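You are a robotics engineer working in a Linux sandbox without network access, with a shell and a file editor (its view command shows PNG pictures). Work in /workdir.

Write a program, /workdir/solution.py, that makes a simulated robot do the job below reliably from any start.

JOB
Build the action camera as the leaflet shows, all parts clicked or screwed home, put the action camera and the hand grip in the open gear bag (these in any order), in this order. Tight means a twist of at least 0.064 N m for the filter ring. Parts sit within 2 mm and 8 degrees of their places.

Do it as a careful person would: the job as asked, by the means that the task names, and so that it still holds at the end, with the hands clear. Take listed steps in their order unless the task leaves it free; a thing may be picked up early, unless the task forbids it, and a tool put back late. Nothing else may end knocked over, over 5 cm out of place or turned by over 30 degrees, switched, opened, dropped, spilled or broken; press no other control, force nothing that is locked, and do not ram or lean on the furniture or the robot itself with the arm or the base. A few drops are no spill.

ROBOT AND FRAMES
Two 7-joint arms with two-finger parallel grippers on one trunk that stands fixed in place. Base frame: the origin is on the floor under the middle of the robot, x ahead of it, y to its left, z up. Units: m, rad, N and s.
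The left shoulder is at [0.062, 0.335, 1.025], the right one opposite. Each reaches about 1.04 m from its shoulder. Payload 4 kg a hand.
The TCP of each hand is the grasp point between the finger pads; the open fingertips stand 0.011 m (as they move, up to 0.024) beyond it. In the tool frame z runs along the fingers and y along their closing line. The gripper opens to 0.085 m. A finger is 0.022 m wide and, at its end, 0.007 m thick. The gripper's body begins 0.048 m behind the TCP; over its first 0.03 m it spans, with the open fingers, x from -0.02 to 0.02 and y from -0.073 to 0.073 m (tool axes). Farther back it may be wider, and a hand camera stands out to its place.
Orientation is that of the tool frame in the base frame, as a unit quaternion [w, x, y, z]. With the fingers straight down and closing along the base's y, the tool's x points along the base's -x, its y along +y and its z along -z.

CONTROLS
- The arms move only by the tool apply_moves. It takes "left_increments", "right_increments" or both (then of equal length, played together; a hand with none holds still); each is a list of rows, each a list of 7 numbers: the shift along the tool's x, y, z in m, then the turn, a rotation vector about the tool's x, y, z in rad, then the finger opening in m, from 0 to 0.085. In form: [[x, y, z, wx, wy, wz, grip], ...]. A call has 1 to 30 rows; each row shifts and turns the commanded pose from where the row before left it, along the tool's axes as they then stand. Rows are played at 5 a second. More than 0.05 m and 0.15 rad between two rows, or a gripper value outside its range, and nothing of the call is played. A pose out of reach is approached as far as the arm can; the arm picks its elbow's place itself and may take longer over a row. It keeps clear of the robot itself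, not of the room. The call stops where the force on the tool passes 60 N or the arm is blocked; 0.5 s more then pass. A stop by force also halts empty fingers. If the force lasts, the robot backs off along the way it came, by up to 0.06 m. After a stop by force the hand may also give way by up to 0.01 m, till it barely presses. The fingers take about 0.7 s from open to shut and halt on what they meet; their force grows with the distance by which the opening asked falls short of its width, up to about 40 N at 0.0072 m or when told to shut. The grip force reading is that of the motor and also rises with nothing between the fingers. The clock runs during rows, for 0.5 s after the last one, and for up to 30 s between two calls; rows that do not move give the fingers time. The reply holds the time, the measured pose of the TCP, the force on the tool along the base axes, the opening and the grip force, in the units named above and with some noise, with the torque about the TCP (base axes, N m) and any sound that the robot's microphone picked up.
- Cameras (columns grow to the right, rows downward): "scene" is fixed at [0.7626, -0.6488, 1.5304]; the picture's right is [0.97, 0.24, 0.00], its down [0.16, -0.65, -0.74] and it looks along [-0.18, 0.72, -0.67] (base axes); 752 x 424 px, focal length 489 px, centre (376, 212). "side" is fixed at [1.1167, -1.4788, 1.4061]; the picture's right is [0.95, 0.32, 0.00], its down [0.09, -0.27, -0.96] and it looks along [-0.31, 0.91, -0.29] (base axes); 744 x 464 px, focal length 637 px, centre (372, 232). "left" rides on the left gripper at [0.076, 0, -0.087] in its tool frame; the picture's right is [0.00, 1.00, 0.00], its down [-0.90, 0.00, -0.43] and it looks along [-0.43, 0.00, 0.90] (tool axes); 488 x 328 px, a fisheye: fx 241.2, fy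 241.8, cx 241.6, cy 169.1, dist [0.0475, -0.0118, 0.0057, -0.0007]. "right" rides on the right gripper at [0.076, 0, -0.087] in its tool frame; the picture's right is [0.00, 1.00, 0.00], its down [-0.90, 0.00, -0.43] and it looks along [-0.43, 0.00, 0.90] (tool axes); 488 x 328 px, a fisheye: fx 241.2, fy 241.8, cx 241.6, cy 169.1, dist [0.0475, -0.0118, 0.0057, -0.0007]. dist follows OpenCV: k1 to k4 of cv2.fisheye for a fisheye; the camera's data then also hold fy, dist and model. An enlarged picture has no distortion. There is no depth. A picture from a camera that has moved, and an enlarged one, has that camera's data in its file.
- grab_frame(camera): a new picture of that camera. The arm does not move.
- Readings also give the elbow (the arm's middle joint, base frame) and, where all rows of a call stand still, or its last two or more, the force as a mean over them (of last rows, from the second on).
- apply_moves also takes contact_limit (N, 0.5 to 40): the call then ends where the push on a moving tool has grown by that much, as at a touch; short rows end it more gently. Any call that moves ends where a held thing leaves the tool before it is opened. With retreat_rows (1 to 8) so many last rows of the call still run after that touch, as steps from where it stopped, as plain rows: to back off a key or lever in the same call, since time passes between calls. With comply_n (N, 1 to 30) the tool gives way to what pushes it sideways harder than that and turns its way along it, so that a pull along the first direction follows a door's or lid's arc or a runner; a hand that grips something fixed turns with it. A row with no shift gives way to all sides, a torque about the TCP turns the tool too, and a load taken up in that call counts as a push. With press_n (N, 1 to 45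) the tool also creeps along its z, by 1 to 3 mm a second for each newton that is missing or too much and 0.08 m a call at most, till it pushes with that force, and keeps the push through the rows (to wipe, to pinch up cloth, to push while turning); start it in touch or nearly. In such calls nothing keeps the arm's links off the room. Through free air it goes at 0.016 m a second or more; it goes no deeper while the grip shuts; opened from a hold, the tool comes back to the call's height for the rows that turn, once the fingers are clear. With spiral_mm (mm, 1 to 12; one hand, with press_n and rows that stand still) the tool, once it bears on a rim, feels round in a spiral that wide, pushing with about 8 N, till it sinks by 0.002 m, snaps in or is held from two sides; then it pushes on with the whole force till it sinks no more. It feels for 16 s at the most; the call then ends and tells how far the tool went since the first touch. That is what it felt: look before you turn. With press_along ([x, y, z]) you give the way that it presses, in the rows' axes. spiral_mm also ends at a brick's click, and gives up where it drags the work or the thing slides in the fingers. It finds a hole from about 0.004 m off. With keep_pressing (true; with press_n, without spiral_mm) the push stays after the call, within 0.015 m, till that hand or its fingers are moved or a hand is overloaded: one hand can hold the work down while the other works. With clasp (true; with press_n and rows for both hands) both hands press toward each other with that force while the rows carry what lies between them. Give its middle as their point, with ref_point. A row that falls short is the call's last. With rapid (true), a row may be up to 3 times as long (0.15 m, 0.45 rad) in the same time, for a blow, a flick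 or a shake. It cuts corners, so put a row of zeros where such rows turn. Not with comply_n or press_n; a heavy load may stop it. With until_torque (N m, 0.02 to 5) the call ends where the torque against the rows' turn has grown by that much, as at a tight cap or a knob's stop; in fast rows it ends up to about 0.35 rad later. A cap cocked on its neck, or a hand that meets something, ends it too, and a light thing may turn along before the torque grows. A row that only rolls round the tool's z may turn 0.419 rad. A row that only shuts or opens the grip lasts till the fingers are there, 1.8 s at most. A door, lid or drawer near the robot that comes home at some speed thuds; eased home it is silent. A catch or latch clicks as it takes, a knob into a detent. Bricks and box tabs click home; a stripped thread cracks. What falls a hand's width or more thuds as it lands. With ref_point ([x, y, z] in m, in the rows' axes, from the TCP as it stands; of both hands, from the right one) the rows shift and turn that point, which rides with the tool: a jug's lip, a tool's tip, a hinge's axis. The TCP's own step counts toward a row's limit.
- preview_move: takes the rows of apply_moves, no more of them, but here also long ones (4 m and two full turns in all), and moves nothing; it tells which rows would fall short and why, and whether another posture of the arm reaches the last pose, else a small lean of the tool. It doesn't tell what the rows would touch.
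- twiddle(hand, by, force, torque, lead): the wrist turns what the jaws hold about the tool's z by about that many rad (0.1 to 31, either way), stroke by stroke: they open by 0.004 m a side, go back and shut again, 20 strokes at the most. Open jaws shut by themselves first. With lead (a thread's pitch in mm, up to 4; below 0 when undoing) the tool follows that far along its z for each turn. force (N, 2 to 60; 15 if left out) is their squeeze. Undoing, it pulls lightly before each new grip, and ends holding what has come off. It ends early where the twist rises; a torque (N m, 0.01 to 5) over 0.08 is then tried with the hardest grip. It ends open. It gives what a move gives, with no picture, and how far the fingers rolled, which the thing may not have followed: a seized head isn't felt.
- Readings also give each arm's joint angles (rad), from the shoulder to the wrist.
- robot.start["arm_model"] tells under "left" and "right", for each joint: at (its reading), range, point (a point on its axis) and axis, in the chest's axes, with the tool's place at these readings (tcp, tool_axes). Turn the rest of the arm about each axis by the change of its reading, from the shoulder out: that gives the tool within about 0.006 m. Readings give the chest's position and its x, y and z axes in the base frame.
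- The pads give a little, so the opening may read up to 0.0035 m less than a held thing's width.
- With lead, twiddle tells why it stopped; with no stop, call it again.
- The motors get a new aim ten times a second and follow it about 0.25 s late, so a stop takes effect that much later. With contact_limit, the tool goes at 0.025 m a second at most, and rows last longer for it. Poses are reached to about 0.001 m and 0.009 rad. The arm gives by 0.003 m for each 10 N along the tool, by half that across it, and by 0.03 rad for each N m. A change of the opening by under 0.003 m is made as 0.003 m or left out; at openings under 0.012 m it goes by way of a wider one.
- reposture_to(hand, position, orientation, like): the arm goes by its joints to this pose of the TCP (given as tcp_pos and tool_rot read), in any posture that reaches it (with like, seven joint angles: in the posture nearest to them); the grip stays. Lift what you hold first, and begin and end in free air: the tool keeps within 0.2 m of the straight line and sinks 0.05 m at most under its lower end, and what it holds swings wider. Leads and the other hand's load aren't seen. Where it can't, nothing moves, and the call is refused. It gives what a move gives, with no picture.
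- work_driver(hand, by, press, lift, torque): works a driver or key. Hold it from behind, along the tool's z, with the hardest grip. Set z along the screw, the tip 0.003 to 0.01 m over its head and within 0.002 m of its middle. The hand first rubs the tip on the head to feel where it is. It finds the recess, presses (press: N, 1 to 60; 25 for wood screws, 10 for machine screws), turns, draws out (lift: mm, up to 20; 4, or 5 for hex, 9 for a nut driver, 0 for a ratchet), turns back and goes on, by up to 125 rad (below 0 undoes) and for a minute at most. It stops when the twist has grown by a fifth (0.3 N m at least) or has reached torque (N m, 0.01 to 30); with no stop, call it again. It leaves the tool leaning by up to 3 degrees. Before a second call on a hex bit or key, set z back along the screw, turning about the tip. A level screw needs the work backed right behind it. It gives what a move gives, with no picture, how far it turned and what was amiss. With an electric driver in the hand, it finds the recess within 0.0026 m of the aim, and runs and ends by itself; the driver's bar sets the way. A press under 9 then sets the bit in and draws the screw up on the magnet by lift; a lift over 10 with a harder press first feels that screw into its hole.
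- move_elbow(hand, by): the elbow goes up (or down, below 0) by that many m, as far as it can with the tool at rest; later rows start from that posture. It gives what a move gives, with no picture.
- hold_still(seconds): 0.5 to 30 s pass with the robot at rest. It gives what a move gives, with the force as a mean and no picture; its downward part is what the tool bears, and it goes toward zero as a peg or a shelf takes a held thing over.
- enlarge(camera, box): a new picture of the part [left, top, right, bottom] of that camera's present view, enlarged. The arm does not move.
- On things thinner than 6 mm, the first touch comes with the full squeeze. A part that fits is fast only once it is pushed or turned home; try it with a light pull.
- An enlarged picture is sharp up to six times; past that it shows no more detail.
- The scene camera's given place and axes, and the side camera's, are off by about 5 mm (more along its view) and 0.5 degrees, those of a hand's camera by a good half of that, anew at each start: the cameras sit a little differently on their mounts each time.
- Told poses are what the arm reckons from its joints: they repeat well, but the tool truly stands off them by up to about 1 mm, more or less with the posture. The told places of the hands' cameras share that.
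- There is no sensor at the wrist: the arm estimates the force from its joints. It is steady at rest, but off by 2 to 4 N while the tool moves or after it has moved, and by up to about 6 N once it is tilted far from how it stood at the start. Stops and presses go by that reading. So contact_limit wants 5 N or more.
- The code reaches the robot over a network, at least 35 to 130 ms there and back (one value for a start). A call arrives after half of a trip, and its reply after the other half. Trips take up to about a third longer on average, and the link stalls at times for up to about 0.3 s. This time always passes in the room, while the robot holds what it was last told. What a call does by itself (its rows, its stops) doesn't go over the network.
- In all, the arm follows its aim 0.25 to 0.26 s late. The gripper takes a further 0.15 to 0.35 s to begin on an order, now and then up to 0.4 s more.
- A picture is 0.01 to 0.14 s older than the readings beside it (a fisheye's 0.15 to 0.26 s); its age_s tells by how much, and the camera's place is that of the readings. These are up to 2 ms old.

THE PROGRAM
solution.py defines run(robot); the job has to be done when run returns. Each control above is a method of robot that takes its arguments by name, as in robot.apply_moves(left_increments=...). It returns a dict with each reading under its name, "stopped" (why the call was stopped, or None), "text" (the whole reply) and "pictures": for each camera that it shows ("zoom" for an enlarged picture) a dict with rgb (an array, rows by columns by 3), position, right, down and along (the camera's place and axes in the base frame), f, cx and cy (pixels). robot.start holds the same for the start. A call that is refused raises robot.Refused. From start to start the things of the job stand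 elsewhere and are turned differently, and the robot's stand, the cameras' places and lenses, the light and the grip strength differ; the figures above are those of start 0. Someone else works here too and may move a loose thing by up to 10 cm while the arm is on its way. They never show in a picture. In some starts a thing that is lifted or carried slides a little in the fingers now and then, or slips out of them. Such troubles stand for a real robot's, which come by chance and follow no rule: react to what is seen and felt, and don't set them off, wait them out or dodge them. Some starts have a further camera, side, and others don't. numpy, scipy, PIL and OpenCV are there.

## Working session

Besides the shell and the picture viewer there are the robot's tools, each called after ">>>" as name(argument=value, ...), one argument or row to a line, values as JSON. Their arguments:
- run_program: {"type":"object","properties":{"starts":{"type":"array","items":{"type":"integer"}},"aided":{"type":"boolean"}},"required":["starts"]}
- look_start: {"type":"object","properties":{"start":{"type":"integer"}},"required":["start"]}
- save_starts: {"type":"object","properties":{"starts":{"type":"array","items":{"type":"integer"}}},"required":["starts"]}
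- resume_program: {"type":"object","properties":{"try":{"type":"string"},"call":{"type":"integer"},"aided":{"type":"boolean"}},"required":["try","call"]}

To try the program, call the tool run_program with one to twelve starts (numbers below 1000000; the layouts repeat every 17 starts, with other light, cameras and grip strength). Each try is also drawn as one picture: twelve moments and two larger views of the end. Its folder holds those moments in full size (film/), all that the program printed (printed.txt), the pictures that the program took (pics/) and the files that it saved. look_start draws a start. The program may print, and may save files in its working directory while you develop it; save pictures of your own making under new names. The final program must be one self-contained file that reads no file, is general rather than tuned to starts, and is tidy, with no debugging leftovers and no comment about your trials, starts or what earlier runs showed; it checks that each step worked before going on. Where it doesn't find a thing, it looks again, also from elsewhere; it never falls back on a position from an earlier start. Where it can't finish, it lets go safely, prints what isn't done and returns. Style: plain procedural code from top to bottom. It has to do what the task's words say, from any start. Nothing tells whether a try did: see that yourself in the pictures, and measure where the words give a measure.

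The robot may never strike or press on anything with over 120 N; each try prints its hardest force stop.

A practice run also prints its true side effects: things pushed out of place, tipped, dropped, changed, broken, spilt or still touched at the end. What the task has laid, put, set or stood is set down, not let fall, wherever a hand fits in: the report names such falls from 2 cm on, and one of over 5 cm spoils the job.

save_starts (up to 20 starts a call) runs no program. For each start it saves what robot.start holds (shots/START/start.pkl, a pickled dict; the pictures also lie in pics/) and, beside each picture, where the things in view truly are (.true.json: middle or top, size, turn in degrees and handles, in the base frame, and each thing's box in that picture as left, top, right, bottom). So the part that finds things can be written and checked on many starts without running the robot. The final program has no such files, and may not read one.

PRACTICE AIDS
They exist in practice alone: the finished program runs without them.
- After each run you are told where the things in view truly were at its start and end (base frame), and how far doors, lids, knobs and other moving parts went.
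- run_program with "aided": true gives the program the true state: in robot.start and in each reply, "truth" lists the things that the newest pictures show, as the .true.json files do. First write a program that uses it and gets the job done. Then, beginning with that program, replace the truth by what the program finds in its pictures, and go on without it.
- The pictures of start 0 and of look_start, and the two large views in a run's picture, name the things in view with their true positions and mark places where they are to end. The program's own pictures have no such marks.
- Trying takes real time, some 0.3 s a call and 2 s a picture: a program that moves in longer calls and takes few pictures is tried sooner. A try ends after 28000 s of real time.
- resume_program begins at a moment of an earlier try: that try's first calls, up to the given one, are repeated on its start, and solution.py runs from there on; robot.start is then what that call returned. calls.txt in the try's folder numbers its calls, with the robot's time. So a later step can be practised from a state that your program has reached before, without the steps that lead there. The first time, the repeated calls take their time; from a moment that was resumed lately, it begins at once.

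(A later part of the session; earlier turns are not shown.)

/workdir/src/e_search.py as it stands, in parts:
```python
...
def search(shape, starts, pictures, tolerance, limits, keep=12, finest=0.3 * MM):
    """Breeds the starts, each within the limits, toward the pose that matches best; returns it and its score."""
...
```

>>> run_program(
  starts=[34,35,36,37,39,40,41,43,44,45,46,48],
  aided=true,
)

```text
start 34: the program ran to its end; ended at 695 s after 407 calls; force stops 0; side effects: none; picture: runs/017_start34/film.png
truly, at the start (base frame, m): action camera middle [0.629, -0.033, 0.756], turned 123.0 degrees; memory card middle [0.541, 0.088, 0.761], turned -45.0 degrees; camera battery middle [0.531, 0.244, 0.752], turned 129.0 degrees; lens module middle [0.704, 0.006, 0.766], turned -73.0 degrees; front cover middle [0.754, -0.132, 0.76], turned 141.0 degrees; filter ring middle [0.626, -0.131, 0.754], turned -45.0 degrees; lens cap middle [0.691, -0.196, 0.754], turned -45.0 degrees; shutter cap middle [0.572, -0.094, 0.753], turned -160.0 degrees; open gear bag middle [0.654, 0.35, 0.794]; hand grip middle [0.429, 0.061, 0.798], turned 2.0 degrees
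truly, at the end (base frame, m): action camera middle [0.658, 0.354, 0.748], turned -132.0 degrees; memory card middle [0.637, 0.333, 0.757], turned 48.0 degrees; camera battery middle [0.648, 0.344, 0.757], turned -132.0 degrees; lens module middle [0.668, 0.366, 0.763], turned 46.0 degrees; front cover middle [0.658, 0.354, 0.766], turned -133.0 degrees; filter ring middle [0.668, 0.366, 0.778], turned 93.0 degrees; lens cap middle [0.668, 0.366, 0.781], turned 102.0 degrees; shutter cap middle [0.644, 0.34, 0.777], turned 45.0 degrees; open gear bag middle [0.654, 0.35, 0.794]; hand grip middle [0.689, 0.318, 0.79], turned 143.0 degrees; cabin door lever middle [0.608, 0.695, 1.021], turned to -0.0 degrees (shut 0.0, open 40.0)
truly, parts that move: cabin door lever turns from 0 (shut) to 40 (open) degrees: -0 at the start, -0 to -0 on the way, -0 at the end
done
calls 407 pics 87 time 694.5 cpu 74 rss 229

start 35: the program ran to its end; ended at 687 s after 346 calls; force stops 0; side effects: none; picture: runs/017_start35/film.png
truly, at the start (base frame, m): action camera middle [0.52, -0.122, 0.756], turned -7.0 degrees; memory card middle [0.506, 0.053, 0.761], turned -45.0 degrees; camera battery middle [0.387, 0.132, 0.747], turned -30.0 degrees; lens module middle [0.62, 0.025, 0.764], turned -106.0 degrees; front cover middle [0.663, -0.13, 0.76], turned 106.0 degrees; filter ring middle [0.59, -0.166, 0.754], turned -45.0 degrees; lens cap middle [0.655, -0.231, 0.754], turned -45.0 degrees; shutter cap middle [0.707, -0.18, 0.753], turned 34.0 degrees; open gear bag middle [0.619, 0.315, 0.794]; hand grip middle [0.498, 0.207, 0.789], turned -66.0 degrees; small work board middle [0.566, -0.071, 0.749], turned -45.0 degrees
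truly, at the end (base frame, m): action camera middle [0.521, -0.052, 0.756], turned 30.0 degrees; memory card middle [0.546, -0.037, 0.765], turned 30.0 degrees; camera battery middle [0.533, -0.044, 0.765], turned -150.0 degrees; lens module middle [0.508, -0.06, 0.771], turned -150.0 degrees; front cover middle [0.663, -0.13, 0.76], turned 106.0 degrees; filter ring middle [0.591, -0.166, 0.754], turned -45.0 degrees; lens cap middle [0.656, -0.231, 0.754], turned -45.0 degrees; shutter cap middle [0.707, -0.18, 0.753], turned 34.0 degrees; open gear bag middle [0.619, 0.315, 0.794]; hand grip middle [0.498, 0.207, 0.789], turned -66.0 degrees; cabin door lever middle [0.573, 0.66, 1.021], turned to -0.0 degrees (shut 0.0, open 40.0); small work board middle [0.566, -0.071, 0.749], turned -45.0 degrees
truly, parts that move: cabin door lever turns from 0 (shut) to 40 (open) degrees: -0 at the start, -0 to -0 on the way, -0 at the end
memory card: the memory card doesn't sit in its place
battery: row 1 steps farther than a row can; nothing moved
front cover: row 1 steps farther than a row can; nothing moved
front cover: row 1 steps farther than a row can; nothing moved
front cover: row 1 steps farther than a row can; nothing moved
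front cover: row 1 steps farther than a row can; nothing moved
front cover: row 1 steps farther than a row can; nothing moved
front cover: row 1 steps farther than a row can; nothing moved
not done: fit the front cover, fit the filter ring, fit the lens cap, fit the shutter cap, pack the body, pack the hand grip
calls 346 pics 95 time 686.6 cpu 161 rss 259

start 36: the program ran to its end; ended at 637 s after 377 calls; force stops 0; side effects: none; picture: runs/017_start36/film.png
truly, at the start (base frame, m): action camera middle [0.362, -0.054, 0.756], turned -18.0 degrees; memory card middle [0.445, 0.08, 0.761], turned -90.0 degrees; camera battery middle [0.392, 0.087, 0.761], turned 6.0 degrees; lens module middle [0.476, 0.023, 0.767], turned 171.0 degrees; front cover middle [0.417, -0.207, 0.76], turned 95.0 degrees; filter ring middle [0.34, -0.175, 0.754], turned 20.0 degrees; lens cap middle [0.413, -0.132, 0.754], turned 87.0 degrees; shutter cap middle [0.431, -0.035, 0.753], turned 165.0 degrees; open gear bag middle [0.71, 0.185, 0.794]; hand grip middle [0.55, 0.129, 0.789], turned 17.0 degrees; small work board middle [0.4, -0.05, 0.749], turned -90.0 degrees; camera leaflet middle [0.724, -0.146, 0.873], turned -88.0 degrees
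truly, at the end (base frame, m): action camera middle [0.712, 0.186, 0.748], turned -2.0 degrees; memory card middle [0.742, 0.185, 0.757], turned -2.0 degrees; camera battery middle [0.726, 0.185, 0.757], turned -2.0 degrees; lens module middle [0.697, 0.186, 0.763], turned 179.0 degrees; front cover middle [0.712, 0.186, 0.766], turned -1.0 degrees; filter ring middle [0.697, 0.186, 0.778], turned 45.0 degrees; lens cap middle [0.697, 0.186, 0.781], turned 167.0 degrees; shutter cap middle [0.732, 0.185, 0.777], turned -154.0 degrees; open gear bag middle [0.71, 0.185, 0.794]; hand grip middle [0.714, 0.237, 0.79], turned 99.0 degrees
truly, parts that move: cabin door lever turns from 0 (shut) to 40 (open) degrees: -0 at the start, -0 to -0 on the way, -0 at the end
done
calls 377 pics 81 time 636.6 cpu 66 rss 227

start 37: the program ran to its end; ended at 733 s after 412 calls; force stops 0; side effects: none; picture: runs/017_start37/film.png
truly, at the start (base frame, m): action camera middle [0.651, -0.074, 0.756], turned -71.0 degrees; memory card middle [0.58, 0.053, 0.761], turned -46.0 degrees; camera battery middle [0.465, 0.065, 0.761], turned 126.0 degrees; lens module middle [0.584, -0.001, 0.767], turned 13.0 degrees; front cover middle [0.732, -0.127, 0.76], turned 19.0 degrees; filter ring middle [0.663, -0.167, 0.754], turned -46.0 degrees; lens cap middle [0.727, -0.233, 0.754], turned -46.0 degrees; shutter cap middle [0.568, -0.093, 0.753], turned 102.0 degrees; open gear bag middle [0.69, 0.315, 0.794]; hand grip middle [0.423, 0.126, 0.789], turned 1.0 degrees
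truly, at the end (base frame, m): action camera middle [0.692, 0.317, 0.748], turned 44.0 degrees; memory card middle [0.712, 0.337, 0.757], turned 44.0 degrees; camera battery middle [0.701, 0.327, 0.757], turned -137.0 degrees; lens module middle [0.68, 0.306, 0.763], turned 44.0 degrees; front cover middle [0.692, 0.317, 0.766], turned 44.0 degrees; filter ring middle [0.68, 0.306, 0.778], turned 47.0 degrees; lens cap middle [0.68, 0.306, 0.781], turned 142.0 degrees; shutter cap middle [0.706, 0.331, 0.777], turned -49.0 degrees; open gear bag middle [0.69, 0.315, 0.794]; hand grip middle [0.656, 0.352, 0.79], turned 132.0 degrees; cabin door lever middle [0.644, 0.66, 1.021], turned to -0.0 degrees (shut 0.0, open 40.0)
truly, parts that move: cabin door lever turns from 0 (shut) to 40 (open) degrees: -0 at the start, -0 to -0 on the way, -0 at the end
done
calls 412 pics 87 time 732.5 cpu 75 rss 229

start 39: the program ran to its end; ended at 674 s after 400 calls; force stops 0; side effects: none; picture: runs/017_start39/film.png
truly, at the start (base frame, m): action camera middle [0.443, -0.03, 0.756], turned 178.0 degrees; memory card middle [0.448, 0.079, 0.761], turned -88.0 degrees; camera battery middle [0.475, 0.127, 0.761], turned -155.0 degrees; lens module middle [0.299, 0.032, 0.764], turned -78.0 degrees; front cover middle [0.44, -0.126, 0.76], turned 154.0 degrees; filter ring middle [0.36, -0.139, 0.754], turned -88.0 degrees; lens cap middle [0.388, -0.228, 0.754], turned -111.0 degrees; shutter cap middle [0.349, -0.081, 0.753], turned 122.0 degrees; open gear bag middle [0.71, 0.185, 0.794]; hand grip middle [0.414, 0.19, 0.798], turned -123.0 degrees; small work board middle [0.407, -0.052, 0.749], turned -88.0 degrees
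truly, at the end (base frame, m): action camera middle [0.716, 0.186, 0.748], turned -178.0 degrees; memory card middle [0.688, 0.185, 0.757], turned 2.0 degrees; camera battery middle [0.702, 0.185, 0.757], turned -177.0 degrees; lens module middle [0.732, 0.187, 0.763], turned -178.0 degrees; front cover middle [0.716, 0.186, 0.766], turned -178.0 degrees; filter ring middle [0.732, 0.187, 0.778], turned -131.0 degrees; lens cap middle [0.732, 0.187, 0.781], turned -34.0 degrees; shutter cap middle [0.696, 0.185, 0.777], turned -94.0 degrees; open gear bag middle [0.71, 0.185, 0.794]; hand grip middle [0.714, 0.236, 0.79], turned -46.0 degrees
truly, parts that move: cabin door lever turns from 0 (shut) to 40 (open) degrees: -0 at the start, -0 to -0 on the way, -0 at the end
done
calls 400 pics 83 time 673.9 cpu 70 rss 226

start 40: the program ran to its end; ended at 601 s after 267 calls; force stops 0; side effects: none; picture: runs/017_start40/film.png
truly, at the start (base frame, m): action camera middle [0.648, -0.139, 0.756], turned 45.0 degrees; memory card middle [0.612, 0.019, 0.761], turned -44.0 degrees; camera battery middle [0.46, 0.047, 0.758], turned 77.0 degrees; lens module middle [0.551, -0.096, 0.767], turned -76.0 degrees; front cover middle [0.788, -0.166, 0.76], turned -44.0 degrees; filter ring middle [0.7, -0.199, 0.754], turned -44.0 degrees; lens cap middle [0.766, -0.263, 0.754], turned -44.0 degrees; shutter cap middle [0.678, -0.068, 0.753], turned 135.0 degrees; open gear bag middle [0.725, 0.28, 0.794]; hand grip middle [0.537, 0.049, 0.798], turned 30.0 degrees
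truly, at the end (base frame, m): action camera middle [0.622, -0.055, 0.756], turned 30.0 degrees; memory card middle [0.648, -0.04, 0.765], turned -150.0 degrees; camera battery middle [0.635, -0.047, 0.765], turned 31.0 degrees; lens module middle [0.609, -0.062, 0.776], turned -150.0 degrees; front cover middle [0.788, -0.166, 0.76], turned -44.0 degrees; filter ring middle [0.7, -0.199, 0.754], turned -44.0 degrees; lens cap middle [0.766, -0.263, 0.754], turned -44.0 degrees; shutter cap middle [0.679, -0.068, 0.753], turned 135.0 degrees; open gear bag middle [0.725, 0.28, 0.794]; hand grip middle [0.529, -0.008, 0.798], turned 21.0 degrees; cabin door lever middle [0.679, 0.624, 1.021], turned to -0.0 degrees (shut 0.0, open 40.0)
truly, parts that move: cabin door lever turns from 0 (shut) to 40 (open) degrees: -0 at the start, -0 to -0 on the way, -0 at the end
lens module: the body isn't where it was seen
lens module: the body isn't where it was seen
lens module: the body isn't where it was seen
lens module: the body isn't where it was seen
lens module: the body isn't where it was seen
lens module: the body isn't where it was seen
lens module: the body isn't where it was seen
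lens module: the body isn't where it was seen
not done: fit the lens module, fit the front cover, fit the filter ring, fit the lens cap, fit the shutter cap, pack the body, pack the hand grip
calls 267 pics 79 time 600.5 cpu 152 rss 264

start 41: the program ran to its end; ended at 935 s after 506 calls; force stops 0; side effects: none; picture: runs/017_start41/film.png
truly, at the start (base frame, m): action camera middle [0.359, 0.015, 0.756], turned 168.0 degrees; memory card middle [0.445, 0.08, 0.761], turned -90.0 degrees; camera battery middle [0.566, 0.174, 0.752], turned -45.0 degrees; lens module middle [0.493, -0.201, 0.767], turned -177.0 degrees; front cover middle [0.435, -0.175, 0.76], turned -90.0 degrees; filter ring middle [0.337, -0.131, 0.754], turned -7.0 degrees; lens cap middle [0.35, -0.227, 0.754], turned -90.0 degrees; shutter cap middle [0.415, -0.04, 0.753], turned -131.0 degrees; open gear bag middle [0.71, 0.185, 0.794]; hand grip middle [0.423, 0.259, 0.757], turned 1.0 degrees; small work board middle [0.4, -0.05, 0.749], turned -90.0 degrees; camera leaflet middle [0.669, -0.114, 0.873], turned -90.0 degrees
truly, at the end (base frame, m): action camera middle [0.715, 0.184, 0.748], turned -177.0 degrees; memory card middle [0.687, 0.183, 0.757], turned 3.0 degrees; camera battery middle [0.701, 0.183, 0.757], turned 2.0 degrees; lens module middle [0.731, 0.185, 0.763], turned -179.0 degrees; front cover middle [0.715, 0.184, 0.766], turned -178.0 degrees; filter ring middle [0.731, 0.185, 0.778], turned 6.0 degrees; lens cap middle [0.731, 0.185, 0.781], turned 40.0 degrees; shutter cap middle [0.695, 0.183, 0.777], turned -72.0 degrees; open gear bag middle [0.71, 0.185, 0.794]; hand grip middle [0.436, -0.034, 0.798], turned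 99.0 degrees
truly, parts that move: cabin door lever turns from 0 (shut) to 40 (open) degrees: -0 at the start, -0 to -0 on the way, -0 at the end
hand grip: row 1 steps farther than a row can; nothing moved
hand grip: row 1 steps farther than a row can; nothing moved
hand grip: row 1 steps farther than a row can; nothing moved
hand grip: row 1 steps farther than a row can; nothing moved
hand grip: row 1 steps farther than a row can; nothing moved
hand grip: row 1 steps farther than a row can; nothing moved
hand grip: row 1 steps farther than a row can; nothing moved
hand grip: row 1 steps farther than a row can; nothing moved
not done: pack the hand grip
calls 506 pics 122 time 934.8 cpu 154 rss 262

start 43: the program ran to its end; ended at 733 s after 417 calls; force stops 0; side effects: none; picture: runs/017_start43/film.png
truly, at the start (base frame, m): action camera middle [0.575, -0.042, 0.756], turned -101.0 degrees; memory card middle [0.541, 0.018, 0.761], turned -45.0 degrees; camera battery middle [0.528, 0.128, 0.756], turned 139.0 degrees; lens module middle [0.519, -0.151, 0.767], turned -67.0 degrees; front cover middle [0.714, -0.17, 0.76], turned -45.0 degrees; filter ring middle [0.588, -0.18, 0.754], turned 83.0 degrees; lens cap middle [0.691, -0.267, 0.754], turned -45.0 degrees; shutter cap middle [0.626, -0.121, 0.753], turned -26.0 degrees; open gear bag middle [0.654, 0.28, 0.794]; hand grip middle [0.524, 0.06, 0.798], turned 81.0 degrees
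truly, at the end (base frame, m): action camera middle [0.657, 0.281, 0.748], turned -135.0 degrees; memory card middle [0.636, 0.261, 0.757], turned -135.0 degrees; camera battery middle [0.647, 0.271, 0.757], turned -135.0 degrees; lens module middle [0.668, 0.292, 0.763], turned 45.0 degrees; front cover middle [0.657, 0.281, 0.766], turned -135.0 degrees; filter ring middle [0.668, 0.292, 0.778], turned 120.0 degrees; lens cap middle [0.668, 0.292, 0.781], turned 6.0 degrees; shutter cap middle [0.642, 0.267, 0.777], turned 12.0 degrees; open gear bag middle [0.654, 0.28, 0.794]; hand grip middle [0.621, 0.317, 0.79], turned -142.0 degrees; cabin door lever middle [0.608, 0.624, 1.021], turned to -0.0 degrees (shut 0.0, open 40.0); cabin door middle [0.404, 0.828, 0.999], turned to 0.0 degrees (shut 0.0, open 100.0)
truly, parts that move: cabin door lever turns from 0 (shut) to 40 (open) degrees: -0 at the start, -0 to -0 on the way, -0 at the end; cabin door turns from 0 (shut) to 100 (open) degrees: 0 at the start, 0 to 0 on the way, 0 at the end
done
calls 417 pics 90 time 733.3 cpu 74 rss 232

start 44: the program ran to its end; ended at 667 s after 382 calls; force stops 0; side effects: none; picture: runs/017_start44/film.png
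truly, at the start (base frame, m): action camera middle [0.446, -0.054, 0.756], turned 123.0 degrees; memory card middle [0.545, 0.08, 0.761], turned -90.0 degrees; camera battery middle [0.349, 0.092, 0.752], turned -150.0 degrees; lens module middle [0.575, 0.02, 0.767], turned 24.0 degrees; front cover middle [0.535, -0.175, 0.76], turned -90.0 degrees; filter ring middle [0.475, -0.162, 0.754], turned -136.0 degrees; lens cap middle [0.465, -0.234, 0.754], turned 17.0 degrees; shutter cap middle [0.532, -0.045, 0.753], turned 151.0 degrees; open gear bag middle [0.81, 0.185, 0.794]; hand grip middle [0.458, 0.221, 0.789], turned -173.0 degrees; small work board middle [0.5, -0.05, 0.749], turned -90.0 degrees
truly, at the end (base frame, m): action camera middle [0.809, 0.187, 0.748], turned 2.0 degrees; memory card middle [0.837, 0.188, 0.757], turned -178.0 degrees; camera battery middle [0.823, 0.187, 0.757], turned -178.0 degrees; lens module middle [0.794, 0.187, 0.763], turned 0.0 degrees; front cover middle [0.809, 0.187, 0.766], turned 0.0 degrees; filter ring middle [0.794, 0.187, 0.778], turned -162.0 degrees; lens cap middle [0.794, 0.187, 0.781], turned 97.0 degrees; shutter cap middle [0.829, 0.187, 0.777], turned 162.0 degrees; open gear bag middle [0.81, 0.185, 0.794]; hand grip middle [0.824, 0.139, 0.79], turned -68.0 degrees
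truly, parts that move: cabin door lever turns from 0 (shut) to 40 (open) degrees: -0 at the start, -0 to -0 on the way, -0 at the end
done
calls 382 pics 81 time 667.1 cpu 68 rss 227

start 45: the program ran to its end; ended at 875 s after 502 calls; force stops 0; side effects: none; picture: runs/017_start45/film.png
truly, at the start (base frame, m): action camera middle [0.652, -0.044, 0.756], turned -45.0 degrees; memory card middle [0.606, 0.094, 0.761], turned -45.0 degrees; camera battery middle [0.664, 0.13, 0.747], turned 37.0 degrees; lens module middle [0.685, 0.013, 0.767], turned -37.0 degrees; front cover middle [0.779, -0.093, 0.76], turned -45.0 degrees; filter ring middle [0.699, -0.098, 0.754], turned -18.0 degrees; lens cap middle [0.756, -0.19, 0.754], turned -45.0 degrees; shutter cap middle [0.747, -0.142, 0.753], turned -166.0 degrees; open gear bag middle [0.725, 0.35, 0.794]; hand grip middle [0.584, 0.129, 0.798], turned 146.0 degrees
truly, at the end (base frame, m): action camera middle [0.726, 0.351, 0.748], turned -135.0 degrees; memory card middle [0.706, 0.331, 0.757], turned -135.0 degrees; camera battery middle [0.715, 0.341, 0.757], turned -135.0 degrees; lens module middle [0.737, 0.362, 0.763], turned -134.0 degrees; front cover middle [0.726, 0.351, 0.766], turned -134.0 degrees; filter ring middle [0.737, 0.362, 0.778], turned -71.0 degrees; lens cap middle [0.737, 0.362, 0.781], turned -1.0 degrees; shutter cap middle [0.712, 0.337, 0.777], turned -128.0 degrees; open gear bag middle [0.725, 0.35, 0.794]; hand grip middle [0.692, 0.387, 0.79], turned -95.0 degrees
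truly, parts that move: cabin door lever turns from 0 (shut) to 40 (open) degrees: -0 at the start, -0 to -0 on the way, -0 at the end
done
calls 502 pics 112 time 874.6 cpu 93 rss 230

start 46: the program ran to its end; ended at 547 s after 240 calls; force stops 0; side effects: none; picture: runs/017_start46/film.png
truly, at the start (base frame, m): action camera middle [0.575, -0.159, 0.756], turned -85.0 degrees; memory card middle [0.541, 0.018, 0.761], turned -45.0 degrees; camera battery middle [0.334, 0.013, 0.752], turned -71.0 degrees; lens module middle [0.689, -0.07, 0.767], turned 80.0 degrees; front cover middle [0.753, -0.22, 0.76], turned 120.0 degrees; filter ring middle [0.587, -0.041, 0.754], turned -153.0 degrees; lens cap middle [0.691, -0.267, 0.754], turned -45.0 degrees; shutter cap middle [0.648, -0.178, 0.753], turned -77.0 degrees; open gear bag middle [0.654, 0.28, 0.794]; hand grip middle [0.435, -0.071, 0.798], turned -159.0 degrees
truly, at the end (base frame, m): action camera middle [0.593, -0.124, 0.756], turned -150.0 degrees; memory card middle [0.568, -0.139, 0.765], turned -150.0 degrees; camera battery middle [0.581, -0.131, 0.765], turned -150.0 degrees; lens module middle [0.607, -0.116, 0.776], turned 30.0 degrees; front cover middle [0.753, -0.22, 0.76], turned 120.0 degrees; filter ring middle [0.587, -0.041, 0.754], turned -153.0 degrees; lens cap middle [0.691, -0.267, 0.754], turned -45.0 degrees; shutter cap middle [0.648, -0.178, 0.753], turned -77.0 degrees; open gear bag middle [0.654, 0.28, 0.794]; hand grip middle [0.435, -0.071, 0.798], turned -159.0 degrees; cabin door lever middle [0.608, 0.624, 1.021], turned to -0.0 degrees (shut 0.0, open 40.0); cabin door middle [0.404, 0.828, 0.999], turned to 0.0 degrees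 (shut 0.0, open 100.0)
truly, parts that move: cabin door lever turns from 0 (shut) to 40 (open) degrees: -0 at the start, -0 to -0 on the way, -0 at the end; cabin door turns from 0 (shut) to 100 (open) degrees: 0 at the start, 0 to 0 on the way, 0 at the end
lens module: the body isn't where it was seen
lens module: the body isn't where it was seen
lens module: the body isn't where it was seen
lens module: the body isn't where it was seen
lens module: the body isn't where it was seen
lens module: the body isn't where it was seen
lens module: the body isn't where it was seen
lens module: the body isn't where it was seen
not done: fit the lens module, fit the front cover, fit the filter ring, fit the lens cap, fit the shutter cap, pack the body, pack the hand grip
calls 240 pics 74 time 546.8 cpu 138 rss 257

start 48: the program ran to its end; ended at 688 s after 409 calls; force stops 0; side effects: none; picture: runs/017_start48/film.png
truly, at the start (base frame, m): action camera middle [0.682, -0.066, 0.756], turned -61.0 degrees; memory card middle [0.576, 0.053, 0.761], turned -45.0 degrees; camera battery middle [0.507, 0.206, 0.752], turned 124.0 degrees; lens module middle [0.647, 0.03, 0.767], turned -136.0 degrees; front cover middle [0.75, -0.134, 0.76], turned -45.0 degrees; filter ring middle [0.661, -0.166, 0.754], turned -45.0 degrees; lens cap middle [0.711, -0.219, 0.754], turned -145.0 degrees; shutter cap middle [0.62, 0.002, 0.753], turned 142.0 degrees; open gear bag middle [0.69, 0.315, 0.794]; hand grip middle [0.52, 0.057, 0.798], turned -78.0 degrees; small work board middle [0.636, -0.071, 0.749], turned -45.0 degrees
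truly, at the end (base frame, m): action camera middle [0.69, 0.316, 0.748], turned 44.0 degrees; memory card middle [0.711, 0.337, 0.757], turned -136.0 degrees; camera battery middle [0.7, 0.326, 0.757], turned 44.0 degrees; lens module middle [0.679, 0.305, 0.763], turned -135.0 degrees; front cover middle [0.69, 0.316, 0.766], turned 45.0 degrees; filter ring middle [0.679, 0.305, 0.778], turned -28.0 degrees; lens cap middle [0.679, 0.305, 0.781], turned -26.0 degrees; shutter cap middle [0.704, 0.33, 0.777], turned -50.0 degrees; open gear bag middle [0.69, 0.315, 0.794]; hand grip middle [0.657, 0.351, 0.79], turned 73.0 degrees; cabin door lever middle [0.644, 0.66, 1.021], turned to -0.0 degrees (shut 0.0, open 40.0)
truly, parts that move: cabin door lever turns from 0 (shut) to 40 (open) degrees: -0 at the start, -0 to -0 on the way, -0 at the end
done
calls 409 pics 89 time 688.0 cpu 74 rss 226
```

```bash
cd /workdir; for s in 35 41; do echo == $s; grep -n -m3 -B9 -A3 MISHAP runs/017_start$s/log.txt | cut -c1-190 | head -64; done; for s in 40 46; do echo == $s; grep -m1 -B14 -A1 MISHAP runs/017_start$s/log.txt | cut -c1-190; done
```

```text
== 35
42-[70] 143s   measure body pic20 = True <520.5,-51.9,749.7 y29.9 t0.0> d=[-0.54 -0.05  0.56] [0.91] 0.3s
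43-[72] 147s   guard <545.1,-36.9,803.8 y119.7 t0.3> F [0.9, 0.3, -0.4] Tz -0.01 w 0.002 in body [28.95  0.14 16.83]
44-[73] 147s   measure_grip pic21 =  d=[-0.17  0.02  0.13] r=[-0.   -0.11  0.01] [0.98, 0.96] 0.2s
45-[73] 147s   measure body pic21 = True <520.5,-51.9,749.4 y29.9 t0.1> d=[-0.02  0.02 -0.35] [0.74] 0.0s
46-[74] 148s   settle [-0.14  0.18  0.15] [-0.14 -0.27  0.15] calls 1
47-[75] 151s   guard STOP <545.5,-35.9,790.9 y119.7 t0.6> F [0.3, 0.4, 0.2] Tz -0.01 w 0.002 in body [29.77  0.85  4.15]
48-[76] 152s   press 10 <546.0,-35.6,790.6 y119.7 t0.4> F [-1.0, 0.2, 9.2] Tz -0.03 w 0.002 in body [30.42  0.73  3.85]
49-[82] 159s  measure body pic22 = True <521.3,-51.0,749.0 y29.8 t0.2> d=[ 0.87  0.9  -0.34] [0.73] 0.3s
50-[82] 159s  gap_of memory card = 2.434  [0.73, 0.78, 0.78, 0.79, 0.77, 0.76, 0.75] 0.4s
51:[82] 159s  MISHAP the memory card doesn't sit in its place
52-[82] 159s > recover
53-[84] 161s > survey
54-[93] 182s  find_furniture board [pic23,pic24,pic25,pic26] = [<568.3,-70.6,740.0 y135.2 t0.0>,1.231]   2.3s
== 41
== 40
[135] 238s   measure lens module pic34 = True <550.7,-95.9,748.3 y103.9 t0.1> d=[-0.62 -0.47 -0.46] [0.76] 0.3s
[137] 242s   guard <550.5,-95.5,786.8 y103.9 t0.0> F [-1.0, -0.4, 2.1] Tz -0.07 w 0.0512 
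[138] 242s   settle [0.48 0.35 0.23] [-0.07 -0.01 -0.04] calls 1
[140] 246s  > insert lens module <-15.5,0.0,4.0 y-0.0 t0.0>
[142] 249s   measure_grip pic35 =  d=[ 0.35 -0.04 -0.07] r=[-0.01  0.23 -0.02] [0.85, 0.85] 0.4s
[142] 249s   measure body pic35 = True <621.7,-53.4,748.6 y30.1 t0.4> d=[0.27 0.07 0.06] [0.77] 0.3s
[144] 253s   guard <607.8,-61.5,801.8 y30.0 t0.4> F [-0.9, 0.5, 0.6] Tz -0.05 w 0.0406 in body [-15.85   0.23  17.7 ]
[145] 253s   measure_grip pic36 =  d=[ 0.12  0.02 -0.23] r=[-0.   -0.   -0.01] [0.73, 0.73] 0.4s
[145] 253s   measure body pic36 = True <621.4,-53.9,748.7 y30.2 t0.3> d=[-0.27 -0.48  0.08] [0.7] 0.1s
[147] 256s   settle [ 0.25 -0.29 -0.5 ] [0.02 0.28 0.09] calls 2
[148] 258s   guard STOP <607.9,-61.6,794.8 y30.1 t0.2> F [-1.3, 0.4, 0.1] Tz -0.05 w 0.0406 in body [-15.58   0.16  10.8 ]
[149] 259s   press 10 <608.6,-61.4,794.3 y30.1 t0.0> F [-3.8, 0.0, 8.9] Tz -0.04 w 0.0406 in body [-14.79   0.03  10.29]
[150] 261s   press 18 <609.2,-61.1,792.3 y30.1 t0.2> F [-5.6, -0.6, 16.1] Tz -0.04 w 0.0406 in body [-14.08  -0.11   8.29]
[158] 269s  measure body pic37 = False <621.4,-53.9,748.7 y30.2 t0.3> d=[0. 0. 0.] [0.4] 0.4s
[158] 269s  MISHAP the body isn't where it was seen
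[158] 269s > recover
== 46
[109] 202s   measure lens module pic29 = True <689.9,-69.2,749.6 y80.0 t0.1> d=[-0.24  0.18  0.38] [0.79] 0.3s
[111] 205s   guard <689.8,-68.0,787.8 y80.0 t0.4> F [0.2, 0.2, 0.2] Tz 0.09 w 0.0511 
[112] 206s   settle [ 0.09 -0.52  0.36] [ 0.07  0.36 -0.08] calls 1
[114] 209s  > insert lens module <-15.5,0.0,4.0 y180.0 t0.0>
[116] 212s   measure_grip pic30 =  d=[-0.87  0.02  0.48] r=[ 0.02 -0.31 -0.  ] [0.89, 0.89] 0.3s
[116] 212s   measure body pic30 = True <593.1,-124.5,749.8 y-149.7 t0.1> d=[ 0.04 -0.26  0.6 ] [0.79] 0.3s
[118] 216s   guard <607.0,-115.6,803.7 y30.4 t0.3> F [0.1, -0.5, -0.8] Tz 0.03 w 0.0407 in body [-15.65  -0.6   17.77]
[119] 216s   measure_grip pic31 =  d=[ 0.04 -0.03 -0.03] r=[ 0.01 -0.03 -0.01] [0.85, 0.85] 0.3s
[119] 216s   measure body pic31 = True <593.0,-124.3,749.4 y-149.4 t0.1> d=[-0.08  0.23 -0.43] [0.81] 0.0s
[120] 217s   settle [ 0.15 -0.23 -0.32] [-0.03 -0.06  0.19] calls 1
[121] 219s   guard STOP <607.2,-115.7,796.6 y30.4 t0.3> F [-0.3, -0.1, -0.3] Tz 0.01 w 0.0407 in body [-15.77  -0.12  11.12]
[122] 221s   press 10 <607.8,-115.5,795.3 y30.4 t0.5> F [-2.8, -1.5, 10.0] Tz 0.02 w 0.0407 in body [-16.42   0.17   9.82]
[123] 222s   press 18 <608.2,-115.0,793.7 y30.4 t0.6> F [-2.9, -1.9, 15.1] Tz 0.04 w 0.0407 in body [-17.11  -0.11   8.22]
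[131] 230s  measure body pic32 = False <593.0,-124.3,749.4 y-149.4 t0.1> d=[0. 0. 0.] [0.4] 0.3s
[131] 230s  MISHAP the body isn't where it was seen
[131] 230s > recover
```

```bash
cd /workdir; grep "TRUTH moved" runs/017*/log.txt | cut -c9-200 | head -40; echo; grep -h "TEXT" runs/017*/log.txt | sed 's/.*TEXT//' | cut -c1-120 | sort | uniq -c | sort -rn | head -20; echo; grep -h "measure_grip" runs/017*/log.txt | awk '{print}' | python3 -c "
import sys,re
for l in sys.stdin:
    m=re.search(r'd=\[(.*?)\] r=\[(.*?)\] \[(.*?)\]',l); d=[float(x) for x in m[1].split()]; r=[float(x) for x in m[2].split()]; s=[float(x) for x in m[3].split(',')]
    if max(map(abs,d))>1.6 or max(map(abs,r))>1.5 or max(s)<0.6: print(l.strip()[:150])
"
```

```text
_start34/log.txt:[298] 502s   TRUTH moved action camera [0.567, 0.001, 0.756] -> [0.573, 0.002, 0.756] 104.0 0
_start36/log.txt:[243] 416s   TRUTH moved action camera [0.369, -0.059, 0.756] -> [0.349, -0.069, 0.756] -107.0 0
_start37/log.txt:[305] 529s   TRUTH moved action camera [0.514, 0.03, 0.756] -> [0.493, 0.028, 0.756] -120.0 0
_start39/log.txt:[274] 453s   TRUTH moved action camera [0.444, -0.009, 0.756] -> [0.449, 0.011, 0.756] 132.0 0
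_start41/log.txt:[230] 411s   TRUTH moved action camera [0.368, 0.024, 0.756] -> [0.39, 0.032, 0.756] 65.0 0
_start43/log.txt:[287] 503s   TRUTH moved action camera [0.588, -0.05, 0.756] -> [0.594, -0.029, 0.756] 124.0 0
_start44/log.txt:[274] 472s   TRUTH moved action camera [0.485, 0.02, 0.756] -> [0.482, 0.0, 0.756] -45.0 0
_start45/log.txt:[361] 629s   TRUTH moved action camera [0.59, 0.002, 0.756] -> [0.57, 0.011, 0.756] -151.0 0
_start48/log.txt:[145] 255s   TRUTH moved front cover [0.75, -0.134, 0.76] -> [0.795, -0.181, 0.76] -45.0 0
_start48/log.txt:[292] 480s   TRUTH moved action camera [0.634, -0.075, 0.756] -> [0.628, -0.095, 0.756] -58.0 0

     41  ['right hand out of reach, approached as far as the arm can: row 1 (row 1: joint 5, 7 at its end (1 is at the shoulder)
     37  ['heard: snap']
     34  ['left hand out of reach, approached as far as the arm can: row 1 (row 1: joint 5, 7 at its end (1 is at the shoulder);
     23  ['right hand out of reach, approached as far as the arm can: row 2 (row 2: joint 5, 7 at its end (1 is at the shoulder)
     22  ['left hand out of reach, approached as far as the arm can: row 2 (row 2: joint 5, 7 at its end (1 is at the shoulder);
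      7  ['left hand out of reach, approached as far as the arm can: row 3 (row 3: joint 5, 7 at its end (1 is at the shoulder);
      3  ['right hand out of reach, approached as far as the arm can: row 8 (row 8: joint 5, 7 at its end (1 is at the shoulder)
      3  ['right hand out of reach, approached as far as the arm can: row 4 (row 4: joint 5, 7 at its end (1 is at the shoulder)
      3  ['right hand out of reach, approached as far as the arm can: row 3 (row 3: joint 5, 7 at its end (1 is at the shoulder)
      2  ['right hand out of reach, approached as far as the arm can: row 6 (row 6: joint 5, 7 at its end (1 is at the shoulder)
      2  ['right hand out of reach, approached as far as the arm can: row 5 (row 5: joint 5, 7 at its end (1 is at the shoulder)
      1  ['right hand out of reach, approached as far as the arm can: row 6 (row 6: joint 4 at its end (1 is at the shoulder); s
      1  ['right hand out of reach, approached as far as the arm can: row 25 (row 25: joint 5, 7 at its end (1 is at the shoulde
      1  ['right hand out of reach, approached as far as the arm can: row 11 (row 11: joint 5, 7 at its end (1 is at the shoulde
      1  ['right hand out of reach, approached as far as the arm can: row 10 (row 10: joint 5, 7 at its end (1 is at the shoulde
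      1  ['right hand out of reach, approached as far as the arm can: row 1 (row 1: joint 4 at its end (1 is at the shoulder); s
      1  ['left hand out of reach, approached as far as the arm can: row 4 (row 4: joint 5, 7 at its end (1 is at the shoulder);
      1  ['left hand out of reach, approached as far as the arm can: row 23 (row 23: joint 5, 7 at its end (1 is at the shoulder
      1  ['left hand out of reach, approached as far as the arm can: row 13 (row 13: joint 5, 7 at its end (1 is at the shoulder

[398] 675s   measure_grip pic86 =  d=[-1.3   0.29  0.57] r=[-0.17 -0.19  0.  ] [0.54, 0.55] 0.4s
[53] 118s    measure_grip pic16 =  d=[-1.71  0.02 -0.02] r=[0.12 0.09 0.03] [0.4, 0.86] 0.3s
[368] 617s   measure_grip pic80 =  d=[-0.49  0.25 -0.17] r=[-0.13  0.2   0.01] [0.56, 0.56] 0.3s
[99] 199s    measure_grip pic25 =  d=[ 0.61 -0.03 -0.42] r=[0.03 0.58 0.08] [0.52, 0.53] 0.3s
[140] 255s    measure_grip pic34 =  d=[-0.3  -0.06 -0.14] r=[-0.16  0.04 -0.04] [0.58, 0.58] 0.3s
[193] 344s   measure_grip pic44 =  d=[-1.16  0.03  5.04] r=[ 0.02 -1.76 -0.01] [0.28, 0.88] 0.3s
[403] 712s   measure_grip pic86 =  d=[-1.6  -0.09  0.07] r=[ 0.08 -0.43  0.01] [0.55, 0.55] 0.4s
[391] 654s   measure_grip pic82 =  d=[-1.58 -0.09  0.87] r=[ 0.02 -0.78  0.  ] [0.55, 0.56] 0.3s
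[118] 214s   measure_grip pic30 =  d=[ 0.14 -0.04  1.95] r=[-0.01  0.43  0.05] [0.31, 0.97] 0.3s
[284] 501s   measure_grip pic63 =  d=[-1.22  0.04  3.49] r=[-0.01  0.88  0.  ] [0.59, 0.73] 0.2s
[72] 144s    measure_grip pic21 =  d=[-0.82  0.3  -0.04] r=[-0.2  -0.19 -0.  ] [0.59, 0.59] 0.3s
[408] 713s   measure_grip pic89 =  d=[-0.31  0.01  0.12] r=[ 0.01  0.21 -0.01] [0.57, 0.57] 0.3s
[373] 645s   measure_grip pic80 =  d=[-1.04 -0.25 -0.15] r=[ 0.11 -0.86 -0.04] [0.54, 0.57] 0.3s
[493] 854s   measure_grip pic111 =  d=[-1.12  0.5  -0.01] r=[-0.34 -0.31 -0.  ] [0.5, 0.55] 0.3s
[400] 668s   measure_grip pic88 =  d=[-0.73 -0.31  0.18] r=[ 0.21 -0.13 -0.  ] [0.55, 0.54] 0.4s
```

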